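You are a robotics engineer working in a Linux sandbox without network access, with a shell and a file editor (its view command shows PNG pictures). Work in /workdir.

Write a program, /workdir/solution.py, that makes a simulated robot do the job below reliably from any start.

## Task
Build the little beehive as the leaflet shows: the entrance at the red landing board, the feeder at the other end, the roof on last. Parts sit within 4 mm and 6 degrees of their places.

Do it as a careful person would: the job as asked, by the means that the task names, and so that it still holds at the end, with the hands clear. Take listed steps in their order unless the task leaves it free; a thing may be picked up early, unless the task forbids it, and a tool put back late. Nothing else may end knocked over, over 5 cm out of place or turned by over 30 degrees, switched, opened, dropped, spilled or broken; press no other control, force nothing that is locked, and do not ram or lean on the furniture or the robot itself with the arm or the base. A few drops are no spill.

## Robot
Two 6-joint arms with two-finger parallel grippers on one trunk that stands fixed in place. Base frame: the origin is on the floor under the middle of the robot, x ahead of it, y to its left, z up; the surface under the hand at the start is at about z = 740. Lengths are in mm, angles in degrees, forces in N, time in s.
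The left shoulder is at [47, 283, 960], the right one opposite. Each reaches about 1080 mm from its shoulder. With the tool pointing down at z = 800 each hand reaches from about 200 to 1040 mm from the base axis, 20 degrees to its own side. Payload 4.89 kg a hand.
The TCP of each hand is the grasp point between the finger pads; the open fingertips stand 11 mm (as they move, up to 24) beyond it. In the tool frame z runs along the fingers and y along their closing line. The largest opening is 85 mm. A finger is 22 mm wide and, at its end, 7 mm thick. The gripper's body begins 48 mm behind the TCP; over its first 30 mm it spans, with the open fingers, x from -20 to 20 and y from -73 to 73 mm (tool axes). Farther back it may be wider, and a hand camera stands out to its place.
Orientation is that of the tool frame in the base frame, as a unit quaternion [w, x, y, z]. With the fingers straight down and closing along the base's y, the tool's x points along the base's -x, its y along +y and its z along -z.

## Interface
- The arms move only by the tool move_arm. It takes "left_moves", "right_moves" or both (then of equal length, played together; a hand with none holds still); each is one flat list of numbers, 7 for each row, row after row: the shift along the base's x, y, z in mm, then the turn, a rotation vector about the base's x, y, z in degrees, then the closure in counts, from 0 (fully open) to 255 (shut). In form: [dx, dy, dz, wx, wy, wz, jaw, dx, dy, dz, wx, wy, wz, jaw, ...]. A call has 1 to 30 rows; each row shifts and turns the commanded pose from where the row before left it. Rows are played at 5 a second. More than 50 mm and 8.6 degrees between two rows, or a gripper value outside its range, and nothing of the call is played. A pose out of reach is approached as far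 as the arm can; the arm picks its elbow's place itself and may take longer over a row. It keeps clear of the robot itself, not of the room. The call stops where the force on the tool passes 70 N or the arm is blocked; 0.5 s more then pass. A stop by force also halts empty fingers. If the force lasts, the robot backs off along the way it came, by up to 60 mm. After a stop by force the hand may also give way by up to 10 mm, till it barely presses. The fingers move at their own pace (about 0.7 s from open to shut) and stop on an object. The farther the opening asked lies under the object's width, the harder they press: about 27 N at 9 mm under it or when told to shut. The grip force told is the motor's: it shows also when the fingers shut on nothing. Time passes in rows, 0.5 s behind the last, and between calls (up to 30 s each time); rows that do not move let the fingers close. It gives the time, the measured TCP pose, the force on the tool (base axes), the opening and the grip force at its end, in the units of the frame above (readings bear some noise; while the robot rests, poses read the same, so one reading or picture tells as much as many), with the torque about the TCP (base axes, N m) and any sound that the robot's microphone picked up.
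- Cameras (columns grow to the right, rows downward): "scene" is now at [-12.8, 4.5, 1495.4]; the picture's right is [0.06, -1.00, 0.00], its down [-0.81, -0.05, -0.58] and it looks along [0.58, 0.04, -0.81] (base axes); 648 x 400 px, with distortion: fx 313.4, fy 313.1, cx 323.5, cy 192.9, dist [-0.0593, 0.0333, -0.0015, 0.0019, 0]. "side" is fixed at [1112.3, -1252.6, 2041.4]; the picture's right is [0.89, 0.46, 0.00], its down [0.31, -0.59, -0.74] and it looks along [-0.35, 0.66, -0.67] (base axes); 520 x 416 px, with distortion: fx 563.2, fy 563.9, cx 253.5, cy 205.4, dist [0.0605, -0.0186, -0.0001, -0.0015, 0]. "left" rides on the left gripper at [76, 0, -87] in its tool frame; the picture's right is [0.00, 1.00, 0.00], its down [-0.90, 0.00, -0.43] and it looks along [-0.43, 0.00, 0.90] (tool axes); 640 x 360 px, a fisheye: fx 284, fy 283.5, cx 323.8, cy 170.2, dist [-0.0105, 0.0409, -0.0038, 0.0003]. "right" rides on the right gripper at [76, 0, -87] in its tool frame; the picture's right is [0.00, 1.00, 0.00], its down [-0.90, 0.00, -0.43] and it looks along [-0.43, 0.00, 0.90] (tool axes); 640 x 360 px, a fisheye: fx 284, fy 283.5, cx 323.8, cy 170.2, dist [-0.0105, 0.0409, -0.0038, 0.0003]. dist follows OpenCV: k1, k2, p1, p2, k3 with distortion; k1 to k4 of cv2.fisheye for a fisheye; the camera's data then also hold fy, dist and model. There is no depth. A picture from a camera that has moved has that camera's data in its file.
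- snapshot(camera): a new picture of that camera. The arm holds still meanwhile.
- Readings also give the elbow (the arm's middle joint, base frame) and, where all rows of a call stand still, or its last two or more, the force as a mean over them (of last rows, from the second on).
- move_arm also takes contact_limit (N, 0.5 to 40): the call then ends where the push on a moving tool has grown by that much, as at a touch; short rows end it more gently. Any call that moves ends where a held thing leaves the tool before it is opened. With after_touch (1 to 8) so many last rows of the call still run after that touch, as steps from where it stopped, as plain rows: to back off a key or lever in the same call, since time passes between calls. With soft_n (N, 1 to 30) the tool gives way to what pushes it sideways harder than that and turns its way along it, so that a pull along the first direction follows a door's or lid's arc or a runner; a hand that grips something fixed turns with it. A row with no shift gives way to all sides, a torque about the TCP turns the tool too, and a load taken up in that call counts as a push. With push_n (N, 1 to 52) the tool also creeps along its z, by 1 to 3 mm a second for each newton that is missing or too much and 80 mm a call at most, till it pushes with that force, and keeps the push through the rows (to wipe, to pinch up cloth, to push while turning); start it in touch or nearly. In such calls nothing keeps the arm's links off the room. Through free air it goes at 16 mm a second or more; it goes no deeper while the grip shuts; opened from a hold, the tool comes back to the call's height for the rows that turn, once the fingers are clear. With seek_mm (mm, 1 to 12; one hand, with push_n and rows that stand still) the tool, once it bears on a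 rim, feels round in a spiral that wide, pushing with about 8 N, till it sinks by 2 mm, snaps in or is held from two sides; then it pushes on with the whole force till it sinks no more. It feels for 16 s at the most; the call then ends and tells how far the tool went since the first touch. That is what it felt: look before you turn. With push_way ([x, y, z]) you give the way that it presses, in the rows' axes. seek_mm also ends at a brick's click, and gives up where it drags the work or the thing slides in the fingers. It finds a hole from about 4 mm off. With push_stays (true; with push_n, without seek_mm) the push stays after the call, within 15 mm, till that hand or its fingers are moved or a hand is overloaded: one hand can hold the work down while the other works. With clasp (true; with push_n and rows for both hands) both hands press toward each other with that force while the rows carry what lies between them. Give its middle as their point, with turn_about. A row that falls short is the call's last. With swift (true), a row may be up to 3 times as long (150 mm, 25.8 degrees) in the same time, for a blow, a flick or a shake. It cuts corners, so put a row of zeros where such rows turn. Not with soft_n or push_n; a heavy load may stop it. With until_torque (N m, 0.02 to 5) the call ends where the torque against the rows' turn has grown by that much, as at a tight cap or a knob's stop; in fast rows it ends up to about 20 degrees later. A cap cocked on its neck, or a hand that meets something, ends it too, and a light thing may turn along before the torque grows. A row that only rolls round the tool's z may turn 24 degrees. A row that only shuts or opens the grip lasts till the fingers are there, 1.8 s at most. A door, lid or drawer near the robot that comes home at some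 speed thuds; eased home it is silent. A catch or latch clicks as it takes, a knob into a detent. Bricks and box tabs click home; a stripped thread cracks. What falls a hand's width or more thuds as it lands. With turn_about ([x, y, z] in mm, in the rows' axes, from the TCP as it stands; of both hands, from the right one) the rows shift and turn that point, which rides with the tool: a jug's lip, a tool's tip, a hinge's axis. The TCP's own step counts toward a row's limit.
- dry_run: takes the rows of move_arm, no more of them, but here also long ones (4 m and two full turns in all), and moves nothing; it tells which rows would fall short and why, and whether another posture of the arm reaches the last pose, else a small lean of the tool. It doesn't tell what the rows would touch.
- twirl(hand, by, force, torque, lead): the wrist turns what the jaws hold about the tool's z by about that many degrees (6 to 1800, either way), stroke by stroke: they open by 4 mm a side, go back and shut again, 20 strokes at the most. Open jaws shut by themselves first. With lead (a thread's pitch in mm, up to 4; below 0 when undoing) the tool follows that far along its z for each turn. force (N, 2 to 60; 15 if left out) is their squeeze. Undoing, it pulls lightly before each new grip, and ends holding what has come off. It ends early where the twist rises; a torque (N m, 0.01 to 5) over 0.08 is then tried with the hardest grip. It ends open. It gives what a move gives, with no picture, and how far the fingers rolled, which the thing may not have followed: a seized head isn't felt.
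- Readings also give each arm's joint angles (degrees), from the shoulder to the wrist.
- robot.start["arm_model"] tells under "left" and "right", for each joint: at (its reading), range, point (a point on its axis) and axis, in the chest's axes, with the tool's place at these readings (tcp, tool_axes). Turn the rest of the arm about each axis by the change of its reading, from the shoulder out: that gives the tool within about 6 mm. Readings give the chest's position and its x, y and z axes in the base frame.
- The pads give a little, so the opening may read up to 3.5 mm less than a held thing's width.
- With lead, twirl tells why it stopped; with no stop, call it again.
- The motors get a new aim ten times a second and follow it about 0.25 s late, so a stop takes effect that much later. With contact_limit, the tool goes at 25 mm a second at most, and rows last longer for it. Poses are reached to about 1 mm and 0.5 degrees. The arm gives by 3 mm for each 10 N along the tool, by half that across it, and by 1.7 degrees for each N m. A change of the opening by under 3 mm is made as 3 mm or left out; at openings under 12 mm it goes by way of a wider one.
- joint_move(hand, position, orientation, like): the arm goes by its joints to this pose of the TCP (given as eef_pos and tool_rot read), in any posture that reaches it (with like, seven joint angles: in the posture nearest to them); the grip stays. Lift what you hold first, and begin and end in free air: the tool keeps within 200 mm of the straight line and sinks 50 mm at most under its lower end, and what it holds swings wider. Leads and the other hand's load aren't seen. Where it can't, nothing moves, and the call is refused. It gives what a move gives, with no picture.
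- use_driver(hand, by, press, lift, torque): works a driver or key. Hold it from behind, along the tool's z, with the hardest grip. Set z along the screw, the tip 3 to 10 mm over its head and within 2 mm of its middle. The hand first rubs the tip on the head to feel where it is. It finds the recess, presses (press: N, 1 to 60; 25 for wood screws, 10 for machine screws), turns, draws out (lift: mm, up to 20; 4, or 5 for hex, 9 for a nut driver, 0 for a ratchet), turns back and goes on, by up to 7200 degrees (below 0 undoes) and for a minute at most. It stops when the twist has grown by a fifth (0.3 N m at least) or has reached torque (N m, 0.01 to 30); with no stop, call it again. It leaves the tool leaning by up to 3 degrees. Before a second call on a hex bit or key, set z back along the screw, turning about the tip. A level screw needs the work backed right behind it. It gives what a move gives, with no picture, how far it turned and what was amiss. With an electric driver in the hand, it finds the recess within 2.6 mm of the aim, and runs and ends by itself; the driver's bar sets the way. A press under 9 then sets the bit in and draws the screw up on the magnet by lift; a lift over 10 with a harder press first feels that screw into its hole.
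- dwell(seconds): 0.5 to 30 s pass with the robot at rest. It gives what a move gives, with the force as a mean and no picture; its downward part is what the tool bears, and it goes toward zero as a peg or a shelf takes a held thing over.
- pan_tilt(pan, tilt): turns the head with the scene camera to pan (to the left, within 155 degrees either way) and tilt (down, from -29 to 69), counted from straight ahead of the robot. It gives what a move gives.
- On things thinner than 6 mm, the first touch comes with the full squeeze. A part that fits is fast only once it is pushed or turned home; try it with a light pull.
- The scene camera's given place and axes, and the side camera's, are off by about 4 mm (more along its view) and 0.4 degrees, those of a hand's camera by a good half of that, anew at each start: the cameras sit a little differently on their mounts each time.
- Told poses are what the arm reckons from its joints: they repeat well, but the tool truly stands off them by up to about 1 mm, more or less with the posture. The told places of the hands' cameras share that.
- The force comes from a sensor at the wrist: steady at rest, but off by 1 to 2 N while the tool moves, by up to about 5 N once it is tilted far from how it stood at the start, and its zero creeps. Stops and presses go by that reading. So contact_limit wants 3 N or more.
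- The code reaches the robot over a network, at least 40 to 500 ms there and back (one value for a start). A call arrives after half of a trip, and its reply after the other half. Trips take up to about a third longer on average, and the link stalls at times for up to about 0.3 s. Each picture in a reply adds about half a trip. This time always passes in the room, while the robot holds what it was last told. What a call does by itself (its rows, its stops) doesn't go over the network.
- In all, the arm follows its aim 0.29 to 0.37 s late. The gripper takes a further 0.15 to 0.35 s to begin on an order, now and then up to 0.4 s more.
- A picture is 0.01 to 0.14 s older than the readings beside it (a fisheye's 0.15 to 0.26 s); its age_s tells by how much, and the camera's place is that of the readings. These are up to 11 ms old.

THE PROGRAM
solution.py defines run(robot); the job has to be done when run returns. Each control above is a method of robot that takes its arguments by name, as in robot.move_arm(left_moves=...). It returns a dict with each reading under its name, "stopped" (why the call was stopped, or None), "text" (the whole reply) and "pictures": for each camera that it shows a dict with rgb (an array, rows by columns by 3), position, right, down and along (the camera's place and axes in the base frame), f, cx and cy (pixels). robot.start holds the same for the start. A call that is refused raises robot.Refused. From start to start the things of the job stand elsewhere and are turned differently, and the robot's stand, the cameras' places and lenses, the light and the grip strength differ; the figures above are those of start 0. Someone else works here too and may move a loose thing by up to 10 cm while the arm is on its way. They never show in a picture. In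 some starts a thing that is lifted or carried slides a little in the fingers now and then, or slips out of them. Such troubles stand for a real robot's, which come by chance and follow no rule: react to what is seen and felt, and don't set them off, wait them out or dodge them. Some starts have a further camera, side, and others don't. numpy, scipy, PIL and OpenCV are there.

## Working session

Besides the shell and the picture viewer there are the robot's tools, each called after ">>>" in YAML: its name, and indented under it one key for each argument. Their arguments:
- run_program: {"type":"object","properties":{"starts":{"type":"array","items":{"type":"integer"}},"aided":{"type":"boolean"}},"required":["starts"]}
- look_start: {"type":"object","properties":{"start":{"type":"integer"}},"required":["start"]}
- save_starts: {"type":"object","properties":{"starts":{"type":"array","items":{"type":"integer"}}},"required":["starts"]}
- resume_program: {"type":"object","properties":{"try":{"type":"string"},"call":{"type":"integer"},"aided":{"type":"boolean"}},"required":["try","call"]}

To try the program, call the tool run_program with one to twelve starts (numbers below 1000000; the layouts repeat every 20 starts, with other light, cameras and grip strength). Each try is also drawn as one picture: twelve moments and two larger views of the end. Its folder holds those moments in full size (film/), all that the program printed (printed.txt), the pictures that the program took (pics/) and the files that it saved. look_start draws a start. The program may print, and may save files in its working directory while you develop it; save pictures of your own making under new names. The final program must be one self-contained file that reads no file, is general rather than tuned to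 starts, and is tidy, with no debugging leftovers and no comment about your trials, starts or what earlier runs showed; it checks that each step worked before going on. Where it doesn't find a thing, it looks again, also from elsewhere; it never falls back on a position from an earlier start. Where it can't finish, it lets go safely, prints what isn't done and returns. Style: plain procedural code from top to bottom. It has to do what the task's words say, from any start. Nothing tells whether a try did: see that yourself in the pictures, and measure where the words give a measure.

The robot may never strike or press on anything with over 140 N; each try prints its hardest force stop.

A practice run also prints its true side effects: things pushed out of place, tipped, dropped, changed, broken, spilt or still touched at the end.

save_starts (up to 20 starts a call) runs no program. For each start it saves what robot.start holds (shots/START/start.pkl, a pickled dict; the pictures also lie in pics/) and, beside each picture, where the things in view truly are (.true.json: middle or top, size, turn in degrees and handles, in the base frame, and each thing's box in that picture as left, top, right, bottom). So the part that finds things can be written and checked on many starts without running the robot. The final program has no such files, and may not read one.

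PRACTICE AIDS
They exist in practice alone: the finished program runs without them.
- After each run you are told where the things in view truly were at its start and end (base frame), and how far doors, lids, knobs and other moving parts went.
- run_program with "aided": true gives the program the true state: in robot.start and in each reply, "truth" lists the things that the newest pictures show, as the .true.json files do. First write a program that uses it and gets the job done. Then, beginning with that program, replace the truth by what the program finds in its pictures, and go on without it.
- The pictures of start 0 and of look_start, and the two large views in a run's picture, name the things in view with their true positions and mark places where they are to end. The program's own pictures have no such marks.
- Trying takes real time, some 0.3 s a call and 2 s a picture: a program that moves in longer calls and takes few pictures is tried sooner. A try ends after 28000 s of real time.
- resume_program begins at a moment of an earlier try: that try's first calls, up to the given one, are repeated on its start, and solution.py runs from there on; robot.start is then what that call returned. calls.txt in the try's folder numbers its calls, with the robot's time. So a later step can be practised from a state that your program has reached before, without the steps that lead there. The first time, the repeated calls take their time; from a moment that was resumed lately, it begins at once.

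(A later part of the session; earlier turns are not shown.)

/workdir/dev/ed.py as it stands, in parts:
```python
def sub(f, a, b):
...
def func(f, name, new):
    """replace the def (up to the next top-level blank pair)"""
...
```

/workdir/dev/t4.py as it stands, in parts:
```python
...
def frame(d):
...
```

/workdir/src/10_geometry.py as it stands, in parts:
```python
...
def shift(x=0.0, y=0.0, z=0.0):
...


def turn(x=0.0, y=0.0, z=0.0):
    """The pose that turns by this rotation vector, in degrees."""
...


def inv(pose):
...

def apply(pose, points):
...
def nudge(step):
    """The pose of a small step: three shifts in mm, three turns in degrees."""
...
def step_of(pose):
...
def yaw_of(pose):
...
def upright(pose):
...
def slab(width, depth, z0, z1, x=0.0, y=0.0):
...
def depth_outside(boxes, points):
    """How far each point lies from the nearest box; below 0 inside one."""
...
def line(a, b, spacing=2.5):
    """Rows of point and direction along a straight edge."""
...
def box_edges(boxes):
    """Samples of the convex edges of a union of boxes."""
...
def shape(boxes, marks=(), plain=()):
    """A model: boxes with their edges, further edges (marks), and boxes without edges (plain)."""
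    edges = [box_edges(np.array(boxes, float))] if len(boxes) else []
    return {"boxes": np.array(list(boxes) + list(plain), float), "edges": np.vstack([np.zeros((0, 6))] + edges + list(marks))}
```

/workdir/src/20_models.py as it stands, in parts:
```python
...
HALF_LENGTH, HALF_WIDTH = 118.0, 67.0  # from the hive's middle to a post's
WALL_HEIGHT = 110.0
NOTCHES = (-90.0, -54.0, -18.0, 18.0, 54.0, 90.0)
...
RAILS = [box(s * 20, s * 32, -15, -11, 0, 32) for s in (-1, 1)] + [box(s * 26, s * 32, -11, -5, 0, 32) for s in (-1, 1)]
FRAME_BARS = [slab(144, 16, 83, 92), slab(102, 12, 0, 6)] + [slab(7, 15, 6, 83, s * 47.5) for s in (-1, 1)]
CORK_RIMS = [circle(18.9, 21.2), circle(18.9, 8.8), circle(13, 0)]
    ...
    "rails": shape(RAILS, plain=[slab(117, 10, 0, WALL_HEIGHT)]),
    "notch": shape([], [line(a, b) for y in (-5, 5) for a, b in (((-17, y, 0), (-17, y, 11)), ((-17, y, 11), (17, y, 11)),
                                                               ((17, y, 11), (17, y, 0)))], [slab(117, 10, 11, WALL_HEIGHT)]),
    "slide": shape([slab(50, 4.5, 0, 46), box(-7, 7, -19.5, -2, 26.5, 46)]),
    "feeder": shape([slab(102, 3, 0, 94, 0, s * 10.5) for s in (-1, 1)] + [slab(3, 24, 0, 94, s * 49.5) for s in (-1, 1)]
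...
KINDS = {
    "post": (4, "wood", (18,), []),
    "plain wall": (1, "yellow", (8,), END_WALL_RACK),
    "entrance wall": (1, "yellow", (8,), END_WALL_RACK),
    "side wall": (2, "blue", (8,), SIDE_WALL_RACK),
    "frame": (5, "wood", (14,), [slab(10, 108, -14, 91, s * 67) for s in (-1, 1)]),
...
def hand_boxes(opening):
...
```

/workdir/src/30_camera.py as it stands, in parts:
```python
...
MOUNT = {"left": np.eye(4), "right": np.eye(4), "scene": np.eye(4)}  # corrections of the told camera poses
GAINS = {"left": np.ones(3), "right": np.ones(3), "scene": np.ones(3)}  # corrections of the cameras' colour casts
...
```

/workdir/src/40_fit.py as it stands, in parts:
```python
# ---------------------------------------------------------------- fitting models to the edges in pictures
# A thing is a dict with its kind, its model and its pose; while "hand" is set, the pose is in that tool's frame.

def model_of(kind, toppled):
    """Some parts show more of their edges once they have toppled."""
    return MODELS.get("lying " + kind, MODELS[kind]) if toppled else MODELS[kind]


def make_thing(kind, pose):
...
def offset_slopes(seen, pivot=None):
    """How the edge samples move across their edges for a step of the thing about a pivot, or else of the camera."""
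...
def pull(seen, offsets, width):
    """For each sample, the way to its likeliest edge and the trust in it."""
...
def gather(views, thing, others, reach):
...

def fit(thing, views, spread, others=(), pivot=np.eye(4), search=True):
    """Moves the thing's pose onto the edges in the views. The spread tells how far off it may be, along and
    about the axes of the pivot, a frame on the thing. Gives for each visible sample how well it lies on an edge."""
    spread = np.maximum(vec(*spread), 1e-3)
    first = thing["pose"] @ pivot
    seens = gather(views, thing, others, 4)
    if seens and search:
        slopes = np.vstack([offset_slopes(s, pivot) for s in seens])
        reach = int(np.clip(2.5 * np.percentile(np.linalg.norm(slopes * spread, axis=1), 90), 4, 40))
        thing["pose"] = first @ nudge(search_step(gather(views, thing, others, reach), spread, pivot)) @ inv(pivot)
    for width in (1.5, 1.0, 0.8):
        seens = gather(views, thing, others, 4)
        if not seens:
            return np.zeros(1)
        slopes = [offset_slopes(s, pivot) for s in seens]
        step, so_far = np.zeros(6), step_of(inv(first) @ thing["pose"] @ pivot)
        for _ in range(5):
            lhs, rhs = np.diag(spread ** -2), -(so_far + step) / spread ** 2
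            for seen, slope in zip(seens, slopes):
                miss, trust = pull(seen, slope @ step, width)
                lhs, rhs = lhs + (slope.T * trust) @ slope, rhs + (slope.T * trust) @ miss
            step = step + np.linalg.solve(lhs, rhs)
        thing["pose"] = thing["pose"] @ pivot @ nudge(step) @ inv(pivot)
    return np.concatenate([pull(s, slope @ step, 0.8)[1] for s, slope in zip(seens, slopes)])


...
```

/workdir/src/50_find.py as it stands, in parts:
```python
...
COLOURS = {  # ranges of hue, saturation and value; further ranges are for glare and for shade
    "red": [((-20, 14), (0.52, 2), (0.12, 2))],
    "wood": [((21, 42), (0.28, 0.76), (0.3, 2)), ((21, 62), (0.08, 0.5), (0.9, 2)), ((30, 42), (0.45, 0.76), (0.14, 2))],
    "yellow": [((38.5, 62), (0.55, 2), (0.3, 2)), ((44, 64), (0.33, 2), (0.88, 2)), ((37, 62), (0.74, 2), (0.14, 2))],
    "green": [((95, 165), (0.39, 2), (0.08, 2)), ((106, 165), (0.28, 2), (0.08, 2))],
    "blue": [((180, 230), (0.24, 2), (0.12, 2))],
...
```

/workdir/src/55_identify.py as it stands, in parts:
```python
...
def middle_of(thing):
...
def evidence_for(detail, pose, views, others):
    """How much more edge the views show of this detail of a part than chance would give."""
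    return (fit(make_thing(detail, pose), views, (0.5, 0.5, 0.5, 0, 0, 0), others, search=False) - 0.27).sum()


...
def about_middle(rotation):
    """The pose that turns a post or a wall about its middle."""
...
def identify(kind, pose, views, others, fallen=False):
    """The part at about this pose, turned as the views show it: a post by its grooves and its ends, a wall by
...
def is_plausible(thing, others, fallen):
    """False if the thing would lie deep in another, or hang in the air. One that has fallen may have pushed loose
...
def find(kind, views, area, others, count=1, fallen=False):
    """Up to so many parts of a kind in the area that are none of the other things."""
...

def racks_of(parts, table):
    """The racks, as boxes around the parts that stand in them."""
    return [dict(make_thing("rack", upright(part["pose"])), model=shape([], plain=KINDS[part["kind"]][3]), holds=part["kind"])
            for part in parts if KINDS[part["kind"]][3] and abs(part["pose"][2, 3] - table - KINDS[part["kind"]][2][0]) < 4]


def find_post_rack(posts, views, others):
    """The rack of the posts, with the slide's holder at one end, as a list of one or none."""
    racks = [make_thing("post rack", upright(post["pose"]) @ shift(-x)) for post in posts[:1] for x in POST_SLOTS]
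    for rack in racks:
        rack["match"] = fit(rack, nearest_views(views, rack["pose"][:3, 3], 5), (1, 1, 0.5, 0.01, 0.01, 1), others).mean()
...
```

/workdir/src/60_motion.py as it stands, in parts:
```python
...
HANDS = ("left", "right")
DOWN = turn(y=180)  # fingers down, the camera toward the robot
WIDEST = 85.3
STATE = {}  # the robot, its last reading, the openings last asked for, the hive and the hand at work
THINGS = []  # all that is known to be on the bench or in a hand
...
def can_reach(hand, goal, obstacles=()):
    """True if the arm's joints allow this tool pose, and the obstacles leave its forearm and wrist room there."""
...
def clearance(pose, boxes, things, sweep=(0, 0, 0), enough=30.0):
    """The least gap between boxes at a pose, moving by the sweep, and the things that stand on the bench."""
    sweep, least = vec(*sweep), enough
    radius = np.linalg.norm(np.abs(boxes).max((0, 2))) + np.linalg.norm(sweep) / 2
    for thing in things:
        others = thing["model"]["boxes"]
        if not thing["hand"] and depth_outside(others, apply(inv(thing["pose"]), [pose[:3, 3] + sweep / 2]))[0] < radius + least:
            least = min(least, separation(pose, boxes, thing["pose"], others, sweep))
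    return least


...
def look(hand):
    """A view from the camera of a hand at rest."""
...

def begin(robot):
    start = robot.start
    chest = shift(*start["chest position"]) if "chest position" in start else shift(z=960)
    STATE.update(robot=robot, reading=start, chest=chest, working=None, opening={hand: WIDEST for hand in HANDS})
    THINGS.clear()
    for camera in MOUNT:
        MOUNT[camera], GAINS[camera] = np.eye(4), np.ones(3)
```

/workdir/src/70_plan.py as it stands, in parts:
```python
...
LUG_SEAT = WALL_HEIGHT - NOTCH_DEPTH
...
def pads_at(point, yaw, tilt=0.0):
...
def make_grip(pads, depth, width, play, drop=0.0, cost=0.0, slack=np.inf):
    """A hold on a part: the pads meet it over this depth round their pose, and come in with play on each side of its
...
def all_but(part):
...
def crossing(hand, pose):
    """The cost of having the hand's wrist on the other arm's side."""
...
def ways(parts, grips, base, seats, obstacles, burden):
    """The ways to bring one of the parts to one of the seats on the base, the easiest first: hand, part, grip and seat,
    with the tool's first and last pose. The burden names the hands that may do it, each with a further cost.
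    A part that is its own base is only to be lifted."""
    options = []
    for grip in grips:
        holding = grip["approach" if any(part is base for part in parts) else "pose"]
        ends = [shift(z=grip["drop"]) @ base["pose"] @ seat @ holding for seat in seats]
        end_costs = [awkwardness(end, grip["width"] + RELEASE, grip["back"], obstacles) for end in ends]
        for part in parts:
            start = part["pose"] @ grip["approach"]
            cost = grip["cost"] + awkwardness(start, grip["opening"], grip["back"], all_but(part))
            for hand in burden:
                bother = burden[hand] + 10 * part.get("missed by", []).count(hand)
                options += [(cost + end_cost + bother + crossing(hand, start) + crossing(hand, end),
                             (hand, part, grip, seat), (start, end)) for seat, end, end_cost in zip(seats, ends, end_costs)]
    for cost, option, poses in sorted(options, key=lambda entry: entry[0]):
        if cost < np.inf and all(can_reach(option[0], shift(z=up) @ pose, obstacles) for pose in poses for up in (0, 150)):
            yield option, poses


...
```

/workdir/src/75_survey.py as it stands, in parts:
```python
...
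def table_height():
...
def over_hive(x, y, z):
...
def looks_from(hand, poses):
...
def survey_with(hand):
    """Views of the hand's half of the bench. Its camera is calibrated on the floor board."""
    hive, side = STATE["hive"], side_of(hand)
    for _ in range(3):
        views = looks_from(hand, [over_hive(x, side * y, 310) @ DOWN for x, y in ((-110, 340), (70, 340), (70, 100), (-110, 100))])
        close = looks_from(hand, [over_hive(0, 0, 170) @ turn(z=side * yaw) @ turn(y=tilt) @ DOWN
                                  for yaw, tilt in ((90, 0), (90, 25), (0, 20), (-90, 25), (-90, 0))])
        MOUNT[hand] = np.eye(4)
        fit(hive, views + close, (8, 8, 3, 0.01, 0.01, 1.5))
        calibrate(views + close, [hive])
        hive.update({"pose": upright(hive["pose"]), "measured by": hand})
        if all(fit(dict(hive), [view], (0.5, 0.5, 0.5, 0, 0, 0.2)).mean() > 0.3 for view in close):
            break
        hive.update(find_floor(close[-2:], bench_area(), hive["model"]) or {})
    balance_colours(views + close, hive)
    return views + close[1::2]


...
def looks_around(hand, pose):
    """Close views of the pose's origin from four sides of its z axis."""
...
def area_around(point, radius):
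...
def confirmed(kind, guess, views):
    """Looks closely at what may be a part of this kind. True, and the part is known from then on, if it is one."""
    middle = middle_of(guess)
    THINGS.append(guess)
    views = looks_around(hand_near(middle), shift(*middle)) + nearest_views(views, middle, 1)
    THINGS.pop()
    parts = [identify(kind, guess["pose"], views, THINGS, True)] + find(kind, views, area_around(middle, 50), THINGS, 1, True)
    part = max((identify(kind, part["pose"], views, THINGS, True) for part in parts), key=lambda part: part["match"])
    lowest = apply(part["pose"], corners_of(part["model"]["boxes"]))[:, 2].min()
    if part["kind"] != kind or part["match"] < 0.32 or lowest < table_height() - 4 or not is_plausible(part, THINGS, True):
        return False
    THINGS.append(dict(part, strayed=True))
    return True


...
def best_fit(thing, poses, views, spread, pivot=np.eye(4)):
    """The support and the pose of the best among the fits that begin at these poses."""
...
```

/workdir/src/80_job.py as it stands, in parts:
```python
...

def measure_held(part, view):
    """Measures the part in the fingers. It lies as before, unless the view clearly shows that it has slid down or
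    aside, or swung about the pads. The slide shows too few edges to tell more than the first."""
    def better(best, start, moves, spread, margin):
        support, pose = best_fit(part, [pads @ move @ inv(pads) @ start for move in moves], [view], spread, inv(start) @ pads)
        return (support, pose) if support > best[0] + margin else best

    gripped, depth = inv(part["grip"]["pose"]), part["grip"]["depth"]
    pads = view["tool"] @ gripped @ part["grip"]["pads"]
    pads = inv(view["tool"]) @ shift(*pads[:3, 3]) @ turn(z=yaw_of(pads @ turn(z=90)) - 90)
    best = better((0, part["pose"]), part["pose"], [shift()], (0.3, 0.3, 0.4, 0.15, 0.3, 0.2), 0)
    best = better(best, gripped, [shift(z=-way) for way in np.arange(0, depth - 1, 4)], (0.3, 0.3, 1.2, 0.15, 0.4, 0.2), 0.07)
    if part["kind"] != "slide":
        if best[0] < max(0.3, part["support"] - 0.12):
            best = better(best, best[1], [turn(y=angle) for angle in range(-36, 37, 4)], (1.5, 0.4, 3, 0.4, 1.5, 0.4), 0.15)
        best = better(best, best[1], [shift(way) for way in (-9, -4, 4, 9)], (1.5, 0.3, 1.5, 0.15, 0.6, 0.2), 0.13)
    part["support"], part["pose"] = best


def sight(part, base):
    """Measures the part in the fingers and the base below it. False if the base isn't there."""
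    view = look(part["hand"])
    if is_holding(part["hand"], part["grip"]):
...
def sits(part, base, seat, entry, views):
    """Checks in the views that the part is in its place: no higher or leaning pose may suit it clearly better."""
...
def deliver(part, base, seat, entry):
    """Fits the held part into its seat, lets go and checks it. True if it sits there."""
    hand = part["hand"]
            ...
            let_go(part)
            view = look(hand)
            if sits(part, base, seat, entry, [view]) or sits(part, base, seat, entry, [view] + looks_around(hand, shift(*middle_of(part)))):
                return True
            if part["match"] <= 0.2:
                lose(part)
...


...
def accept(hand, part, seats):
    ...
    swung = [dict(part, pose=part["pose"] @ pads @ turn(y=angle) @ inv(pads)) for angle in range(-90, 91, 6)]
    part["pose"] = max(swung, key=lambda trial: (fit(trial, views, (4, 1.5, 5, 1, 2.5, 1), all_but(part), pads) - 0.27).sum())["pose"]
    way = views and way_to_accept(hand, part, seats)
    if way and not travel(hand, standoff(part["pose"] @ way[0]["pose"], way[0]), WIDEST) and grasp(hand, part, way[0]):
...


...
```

```bash
cd /workdir && python - <<'E'
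exec(open('/workdir/dev/ed.py').read())
func('60_motion.py','begin','''
def begin(robot):
    STATE.update(robot=robot, reading=robot.start, chest=shift(*robot.start["chest position"]), working=None,
                 opening={hand: WIDEST for hand in HANDS})
    THINGS.clear()
    for camera in MOUNT:
        MOUNT[camera], GAINS[camera] = np.eye(4), np.ones(3)
''')
sub('40_fit.py','''def fit(thing, views, spread''','''def refine(step, so_far, spread, terms, width):
    """Improves a step that draws samples onto their edges. The terms pair what was seen with its slopes; the spread
    holds the step, added to the way gone so far, back."""
    for _ in range(5):
        lhs, rhs = np.diag(spread ** -2), -(so_far + step) / spread ** 2
        for seen, slope in terms:
            miss, trust = pull(seen, slope @ step, width)
            lhs, rhs = lhs + (slope.T * trust) @ slope, rhs + (slope.T * trust) @ miss
        step = step + np.linalg.solve(lhs, rhs)
    return step


def fit(thing, views, spread''')
sub('40_fit.py','''        seens = gather(views, thing, others, 4)
        if not seens:
            return np.zeros(1)
        slopes = [offset_slopes(s, pivot) for s in seens]
        step, so_far = np.zeros(6), step_of(inv(first) @ thing["pose"] @ pivot)
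        for _ in range(5):
            lhs, rhs = np.diag(spread ** -2), -(so_far + step) / spread ** 2
            for seen, slope in zip(seens, slopes):
                miss, trust = pull(seen, slope @ step, width)
                lhs, rhs = lhs + (slope.T * trust) @ slope, rhs + (slope.T * trust) @ miss
            step = step + np.linalg.solve(lhs, rhs)
        thing["pose"] = thing["pose"] @ pivot @ nudge(step) @ inv(pivot)
    return np.concatenate([pull(s, slope @ step, 0.8)[1] for s, slope in zip(seens, slopes)])
''','''        terms = [(seen, offset_slopes(seen, pivot)) for seen in gather(views, thing, others, 4)]
        if not terms:
            return np.zeros(1)
        step = refine(np.zeros(6), step_of(inv(first) @ thing["pose"] @ pivot), spread, terms, width)
        thing["pose"] = thing["pose"] @ pivot @ nudge(step) @ inv(pivot)
    return np.concatenate([pull(seen, slope @ step, 0.8)[1] for seen, slope in terms])
''')
func('40_fit.py','calibrate','''
def calibrate(hand, views, thing):
    """Fits the mount of the hand's camera and the thing's pose together. Each view may have a slight error of its own."""
    spread = np.r_[np.repeat([5, 0.5], 3), 10, 10, 10, 0.05, 0.05, 5, np.tile(np.repeat([0.3, 0.02], 3), len(views))]
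    errors = np.zeros(6 * len(views))
    for width in (3.0, 2.0, 1.5, 1.0, 0.8, 0.8):
        terms = []
        for k, view in enumerate(views):
            for seen in gather([view], thing, (), 8):
                slope = np.zeros((len(seen["local"]), 2 + len(views), 6))
                slope[:, 0] = slope[:, 2 + k] = offset_slopes(seen)
                slope[:, 1] = offset_slopes(seen, np.eye(4))
                terms.append((seen, slope.reshape(len(slope), -1)))
        so_far = np.r_[step_of(MOUNT[hand]), np.zeros(6 + len(errors))]
        step = refine(np.r_[np.zeros(12), errors], so_far, spread, terms, width)
        MOUNT[hand] = MOUNT[hand] @ nudge(step[:6])
        thing["pose"], errors = thing["pose"] @ nudge(step[6:12]), step[12:]
''')
sub('75_survey.py','calibrate(views + close, [hive])','calibrate(hand, views + close, hive)')
sub('75_survey.py','''        views = looks_from(hand, [over_hive(x, side * y, 310) @ DOWN for x, y in ((-110, 340), (70, 340), (70, 100), (-110, 100))])
''','''        views = looks_from(hand, [over_hive(x, side * y, 310) @ DOWN
                                  for x, y in ((-110, 340), (70, 340), (70, 100), (-110, 100))])
''')
sub('75_survey.py','''    if part["kind"] != kind or part["match"] < 0.32 or lowest < table_height() - 4 or not is_plausible(part, THINGS, True):
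        return False
    THINGS.append(dict(part, strayed=True))
    return True''','''    is_there = part["match"] > 0.32 and lowest > table_height() - 4 and is_plausible(part, THINGS, True)
    if is_there and part["kind"] == kind:
        THINGS.append(dict(part, strayed=True))
        return True
    return False''')
sub('80_job.py','''            view = look(hand)
            if sits(part, base, seat, entry, [view]) or sits(part, base, seat, entry, [view] + looks_around(hand, shift(*middle_of(part)))):
                return True
''','''            views = [look(hand)]
            if sits(part, base, seat, entry, views):
                return True
            if sits(part, base, seat, entry, views + looks_around(hand, shift(*middle_of(part)))):
                return True
''')
sub('80_job.py','''    part["pose"] = max(swung, key=lambda trial: (fit(trial, views, (4, 1.5, 5, 1, 2.5, 1), all_but(part), pads) - 0.27).sum())["pose"]
''','''    evidence = [(fit(trial, views, (4, 1.5, 5, 1, 2.5, 1), all_but(part), pads) - CHANCE).sum() for trial in swung]
    part["pose"] = swung[np.argmax(evidence)]["pose"]
''')
sub('40_fit.py','''the pose is in that tool's frame.

def model_of''','''the pose is in that tool's frame.

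CHANCE = 0.27  # the support that an edge sample finds by chance


def model_of''')
E
sed -i 's/) - 0\.27)\.sum()/) - CHANCE).sum()/' src/55_identify.py; grep -n "0\.27" src/*.py; head -c 300 src/55_identify.py; tail -5 src/50_find.py | cat -A | cut -c1-50; awk 'length>122 {print FILENAME": "FNR": "length": "$0}' src/*.py
```

```text
src/40_fit.py:4:CHANCE = 0.27  # the support that an edge sample finds by chance
def centre_of(model):
    return (model["boxes"][:, :, 0].min(0) + model["boxes"][:, :, 1].max(0)) / 2


def middle_of(thing):
    return apply(thing["pose"], centre_of(thing["model"]))


def corners_of(boxes):
    return np.vstack([boxes[:, (0, 1, 2), (i, j, k)] for i in (0, 1) for j in (0, 1) for     return [[(score, shift(xs[i], ys[j], area[2]) 
             for score, i, j, yaw in best_places(*
            for rest, template in zip(rests, templ
$
$
src/10_geometry.py: 146: 126:     return {"boxes": np.array(list(boxes) + list(plain), float), "edges": np.vstack([np.zeros((0, 6))] + edges + list(marks))}
src/20_models.py: 35: 126:                                                                ((17, y, 11), (17, y, 0)))], [slab(117, 10, 11, WALL_HEIGHT)]),
src/40_fit.py: 102: 125:         steps = np.vstack([steps, steps[rng.integers(len(steps), size=count)] + rng.normal(size=(count, 6)) * spread * size])
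src/50_find.py: 21: 125:         within = [np.minimum(hsv - r[:, 0], r[:, 1] - hsv) / np.float32([4, 0.08, 0.1]) for r in np.float32(COLOURS[colour])]
src/55_identify.py: 79: 124:     poses = [pose @ about_middle(turn(y=over)) @ turn(z=yaw) for over in ((0, 180) if fallen else (0,)) for yaw in (0, 180)]
src/55_identify.py: 141: 128:         guesses += [(score, pose) for score, pose in best if is_plausible(make_thing(sought, pose), others, fallen)][:count + 1]
src/55_identify.py: 145: 125:         if (thing["kind"] == kind or fallen) and thing["match"] > 0.25 and is_plausible(thing, list(others) + found, fallen):
src/55_identify.py: 163: 126:     return [dict(make_thing("rack", upright(part["pose"])), model=shape([], plain=KINDS[part["kind"]][3]), holds=part["kind"])
src/55_identify.py: 164: 124:             for part in parts if KINDS[part["kind"]][3] and abs(part["pose"][2, 3] - table - KINDS[part["kind"]][2][0]) < 4]
src/60_motion.py: 135: 129:         if not thing["hand"] and depth_outside(others, apply(inv(thing["pose"]), [pose[:3, 3] + sweep / 2]))[0] < radius + least:
src/70_plan.py: 7: 123:             ("slide", shift(HALF_LENGTH + 7.5) @ turn(z=90)), ("feeder", shift(NOTCHES[0], 0, LUG_SEAT - 85) @ turn(z=90))]
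src/70_plan.py: 9: 127:          + [("crown board", shift(z=WALL_HEIGHT)), ("cork", shift(z=WALL_HEIGHT - 0.5)), ("roof", shift(z=WALL_HEIGHT - 6.5))])
src/70_plan.py: 56: 125:     grips = [make_grip(pads_at((x, 0, WALL_HEIGHT - depth / 2), yaw), depth, 10, 6, cost=cost + abs(x) / 6, slack=depth - 14)
src/70_plan.py: 172: 124:                              (hand, part, grip, seat), (start, end)) for seat, end, end_cost in zip(seats, ends, end_costs)]
src/70_plan.py: 174: 123:         if cost < np.inf and all(can_reach(option[0], shift(z=up) @ pose, obstacles) for pose in poses for up in (0, 150)):
src/75_survey.py: 118: 126:     parts = [identify(kind, guess["pose"], views, THINGS, True)] + find(kind, views, area_around(middle, 50), THINGS, 1, True)
src/80_job.py: 68: 126:         support, pose = best_fit(part, [pads @ move @ inv(pads) @ start for move in moves], [view], spread, inv(start) @ pads)
src/80_job.py: 75: 126:     best = better(best, gripped, [shift(z=-way) for way in np.arange(0, depth - 1, 4)], (0.3, 0.3, 1.2, 0.15, 0.4, 0.2), 0.07)
src/80_job.py: 78: 124:             best = better(best, best[1], [turn(y=angle) for angle in range(-36, 37, 4)], (1.5, 0.4, 3, 0.4, 1.5, 0.4), 0.15)
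src/80_job.py: 203: 126:     THINGS.append({"kind": "hand", "model": shape([], plain=hand_boxes(part["grip"]["opening"])), "pose": tool, "hand": None})
```

```bash
cd /workdir && python - <<'E'
exec(open('/workdir/dev/ed.py').read())
sub('10_geometry.py','''    edges = [box_edges(np.array(boxes, float))] if len(boxes) else []
    return {"boxes": np.array(list(boxes) + list(plain), float), "edges": np.vstack([np.zeros((0, 6))] + edges + list(marks))}''','''    edges = box_edges(np.array(boxes, float)) if len(boxes) else np.zeros((0, 6))
    return {"boxes": np.array([*boxes, *plain], float), "edges": np.vstack([edges, *marks])}''')
sub('20_models.py','''    "notch": shape([], [line(a, b) for y in (-5, 5) for a, b in (((-17, y, 0), (-17, y, 11)), ((-17, y, 11), (17, y, 11)),
                                                               ((17, y, 11), (17, y, 0)))], [slab(117, 10, 11, WALL_HEIGHT)]),
''','''    "notch": shape([], NOTCH_EDGES, [slab(117, 10, 11, WALL_HEIGHT)]),
''')
sub('20_models.py','''FRAME_BARS = [''','''NOTCH_EDGES = [line((x0, y, z0), (x1, y, z1)) for y in (-5, 5)
               for x0, z0, x1, z1 in ((-17, 0, -17, 11), (-17, 11, 17, 11), (17, 11, 17, 0))]
FRAME_BARS = [''')
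sub('40_fit.py','''        steps = np.vstack([steps, steps[rng.integers(len(steps), size=count)] + rng.normal(size=(count, 6)) * spread * size])
''','''        parents = steps[rng.integers(len(steps), size=count)]
        steps = np.vstack([steps, parents + rng.normal(size=(count, 6)) * spread * size])
''')
sub('50_find.py','''        within = [np.minimum(hsv - r[:, 0], r[:, 1] - hsv) / np.float32([4, 0.08, 0.1]) for r in np.float32(COLOURS[colour])]
''','''        softness = np.float32([4, 0.08, 0.1])
        within = [np.minimum(hsv - r[:, 0], r[:, 1] - hsv) / softness for r in np.float32(COLOURS[colour])]
''')
sub('55_identify.py','''    poses = [pose @ about_middle(turn(y=over)) @ turn(z=yaw) for over in ((0, 180) if fallen else (0,)) for yaw in (0, 180)]
''','''    flips = (0, 180) if fallen else (0,)
    poses = [pose @ about_middle(turn(y=flip)) @ turn(z=yaw) for flip in flips for yaw in (0, 180)]
''')
sub('55_identify.py','''        guesses += [(score, pose) for score, pose in best if is_plausible(make_thing(sought, pose), others, fallen)][:count + 1]
''','''        plausible = [(score, pose) for score, pose in best if is_plausible(make_thing(sought, pose), others, fallen)]
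        guesses += plausible[:count + 1]
''')
sub('55_identify.py','is_plausible(thing, list(others) + found, fallen)','is_plausible(thing, others + found, fallen)')
func('55_identify.py','racks_of','''
def racks_of(parts, table):
    """The racks, as boxes around the parts that stand in them."""
    racks = []
    for part in parts:
        _, _, heights, boxes = KINDS[part["kind"]]
        if boxes and abs(part["pose"][2, 3] - table - heights[0]) < 4:
            racks.append(dict(make_thing("rack", upright(part["pose"])), model=shape([], plain=boxes), holds=part["kind"]))
    return racks
''')
sub('60_motion.py','''    for thing in things:
        others = thing["model"]["boxes"]
        if not thing["hand"] and depth_outside(others, apply(inv(thing["pose"]), [pose[:3, 3] + sweep / 2]))[0] < radius + least:
''','''    for thing in things:
        others, middle = thing["model"]["boxes"], apply(inv(thing["pose"]), [pose[:3, 3] + sweep / 2])
        if not thing["hand"] and depth_outside(others, middle)[0] < radius + least:
''')
sub('70_plan.py','''            ("slide", shift(HALF_LENGTH + 7.5) @ turn(z=90)), ("feeder", shift(NOTCHES[0], 0, LUG_SEAT - 85) @ turn(z=90))]
''','''            ("slide", shift(HALF_LENGTH + 7.5) @ turn(z=90)),
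            ("feeder", shift(NOTCHES[0], 0, LUG_SEAT - 85) @ turn(z=90))]
''')
sub('70_plan.py','''("cork", shift(z=WALL_HEIGHT - 0.5)), ("roof",''','''("cork", shift(z=WALL_HEIGHT - 0.5)),
            ("roof",''')
sub('70_plan.py','''    grips = [make_grip(pads_at((x, 0, WALL_HEIGHT - depth / 2), yaw), depth, 10, 6, cost=cost + abs(x) / 6, slack=depth - 14)
''','''    grips = [make_grip(pads_at((x, 0, WALL_HEIGHT - depth / 2), yaw), depth, 10, 6, 0, cost + abs(x) / 6, depth - 14)
''')
sub('70_plan.py','''                options += [(cost + end_cost + bother + crossing(hand, start) + crossing(hand, end),
                             (hand, part, grip, seat), (start, end)) for seat, end, end_cost in zip(seats, ends, end_costs)]
    for cost, option, poses in sorted(options, key=lambda entry: entry[0]):
        if cost < np.inf and all(can_reach(option[0], shift(z=up) @ pose, obstacles) for pose in poses for up in (0, 150)):
''','''                for seat, end, end_cost in zip(seats, ends, end_costs):
                    total = cost + end_cost + bother + crossing(hand, start) + crossing(hand, end)
                    options.append((total, (hand, part, grip, seat), (start, end)))
    for cost, option, poses in sorted(options, key=lambda entry: entry[0]):
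        if cost < np.inf and all(can_reach(option[0], shift(z=up) @ pose, obstacles)
                                 for pose in poses for up in (0, 150)):
''')
sub('75_survey.py','''    parts = [identify(kind, guess["pose"], views, THINGS, True)] + find(kind, views, area_around(middle, 50), THINGS, 1, True)
''','''    parts = [identify(kind, guess["pose"], views, THINGS, True)]
    parts += find(kind, views, area_around(middle, 50), THINGS, 1, True)
''')
func('80_job.py','measure_held','''
def measure_held(part, view):
    """Measures the part in the fingers. It lies as before, unless the view clearly shows that it has slid down or
    aside, or swung about the pads. The slide shows too few edges to tell more than the first."""
    def better(best, start, slips, spread, margin):
        poses = [pads @ slip @ inv(pads) @ start for slip in slips]
        support, pose = best_fit(part, poses, [view], spread, inv(start) @ pads)
        return (support, pose) if support > best[0] + margin else best

    gripped = inv(part["grip"]["pose"])
    pads = view["tool"] @ gripped @ part["grip"]["pads"]
    pads = inv(view["tool"]) @ shift(*pads[:3, 3]) @ turn(z=yaw_of(pads @ turn(z=90)) - 90)
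    down = [shift(z=-way) for way in np.arange(0, part["grip"]["depth"] - 1, 4)]
    swings, aside = [turn(y=angle) for angle in range(-36, 37, 4)], [shift(way) for way in (-9, -4, 4, 9)]
    best = better((0, part["pose"]), part["pose"], [shift()], (0.3, 0.3, 0.4, 0.15, 0.3, 0.2), 0)
    best = better(best, gripped, down, (0.3, 0.3, 1.2, 0.15, 0.4, 0.2), 0.07)
    if part["kind"] != "slide":
        if best[0] < max(0.3, part["support"] - 0.12):
            best = better(best, best[1], swings, (1.5, 0.4, 3, 0.4, 1.5, 0.4), 0.15)
        best = better(best, best[1], aside, (1.5, 0.3, 1.5, 0.15, 0.6, 0.2), 0.13)
    part["support"], part["pose"] = best
''')
sub('80_job.py','''    THINGS.append({"kind": "hand", "model": shape([], plain=hand_boxes(part["grip"]["opening"])), "pose": tool, "hand": None})
''','''    model = shape([], plain=hand_boxes(part["grip"]["opening"]))
    THINGS.append({"kind": "hand", "model": model, "pose": tool, "hand": None})
''')
s=open('/workdir/src/55_identify.py').read()
open('/workdir/src/55_identify.py','w').write("# ---------------------------------------------------------------- telling the parts apart\n\n"+s)
E
sed -i 's/, 0, cost + abs(x) \/ 6, depth - 14)/,\n                       cost=cost + abs(x) \/ 6, slack=depth - 14)/' src/70_plan.py; sed -n 54,62p src/70_plan.py
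cat >> dev/x5.py <<'E'

_begin = begin
def begin(robot):
    robot.start.setdefault("chest position", [0, 0, 960]); _begin(robot)
E
dev/build.sh; cat dev/t66.py | head -30; timeout 500 python dev/t66.py 021 2>&1 | tail -20
```

```text
    if kind == "roof":
        return [make_grip(pads_at((0, 0, 49), yaw, tilt), 19 - abs(tilt) / 3, 20, 7, cost=abs(tilt) / 5)
                for yaw in (0, 180) for tilt in (0, -15, 15)]
    aside = 72 if kind == "side wall" else 40
    grips = [make_grip(pads_at((x, 0, WALL_HEIGHT - depth / 2), yaw), depth, 10, 6,
                       cost=cost + abs(x) / 6, slack=depth - 14)
             for depth, cost in ((42, 0), (32, 2), (24, 4)) for yaw in (0, 180) for x in (0, -aside, aside)]
    return grips + slanted_grips(kind, grips)

1759 solution.py
exec(open('/workdir/dev/fallen.py').read())
def one(run):
    L=open('/workdir/runs/%s/log.txt'%run).read(); n=int(re.findall(r'LOOK (\d+)',L[:L.index('< survey')])[-1])
    if n!=18: return run+' skip %d'%n
    ref=loadn(run,19); vs=[loadn(run,k) for k in range(1,19)]; fake(int(run.split('start')[1])); MOUNT.update(ref['mount']); old=things_of(ref)
    hive=STATE['hive']=things_of(vs[-1])[0]; hive['pose']=old[0]['pose']; THINGS[:]=[hive]; views=[vs[k] for k in (0,1,2,3,5,7,9,10,11,12,14,16)]; t=time.time()
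    THINGS.append(make_thing("table", shift(z=table_height()))); THINGS.extend(find_leaflet(views, bench_area(), THINGS))
    for kind,(count,*_) in KINDS.items():
        parts=find(kind,views,bench_area(),THINGS,count); THINGS.extend(parts+racks_of(parts,table_height()))
    THINGS.extend(find_post_rack(loose_parts("post"), views, THINGS)); s='%s %.0fs '%(run,time.time()-t)
    for kind in list(KINDS)+['leaflet','post rack']:
        a=[t for t in old if t['kind']==kind]; b=loose_parts(kind)
        d=max([min([np.linalg.norm(middle_of(p)-middle_of(q)) for q in b],default=99) for p in a],default=0)
        if len(a)!=len(b) or d>1.5 or kind=='roof': s+='[%s %d>%d d%.1f m%.2f>%.2f]'%(kind,len(a),len(b),d,min([p['match'] for p in a],default=0),min([p['match'] for p in b],default=0))
    f=find_floor(vs[7:9],bench_area(),MODELS['floor']); s+=' floor %.1f'%(distance(f['pose'],hive['pose']) if f else 99)
    return s
if __name__=='__main__':
    from multiprocessing import Pool
    runs=[os.path.basename(r) for p in sys.argv[1:] for r in sorted(glob.glob('/workdir/runs/%s_start*'%p))]
    with Pool(2) as P:
        for s in P.imap(one,runs,1): print(s,flush=True)
021_start60 20s [roof 1>1 d0.0 m0.53>0.53] floor 1.1
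021_start61 20s [roof 1>1 d0.0 m0.57>0.57] floor 0.6
021_start62 20s [roof 1>1 d0.0 m0.65>0.65] floor 0.6
021_start63 20s [roof 1>1 d0.0 m0.61>0.61] floor 0.2
021_start64 20s [roof 1>1 d0.0 m0.57>0.57] floor 0.3
021_start66 21s [roof 1>1 d0.0 m0.58>0.58][leaflet 1>1 d71.1 m0.28>0.25] floor 0.3
021_start67 20s [roof 1>1 d0.0 m0.50>0.50] floor 1.2
021_start69 20s [roof 1>1 d0.0 m0.54>0.54] floor 1.0
021_start71 19s [roof 1>1 d0.0 m0.54>0.54] floor 1.4
021_start73 20s [roof 1>1 d0.0 m0.52>0.52] floor 0.6
021_start78 19s [roof 1>1 d0.0 m0.59>0.59] floor 0.6
021_start79 20s [roof 1>1 d0.0 m0.55>0.55] floor 0.4
```

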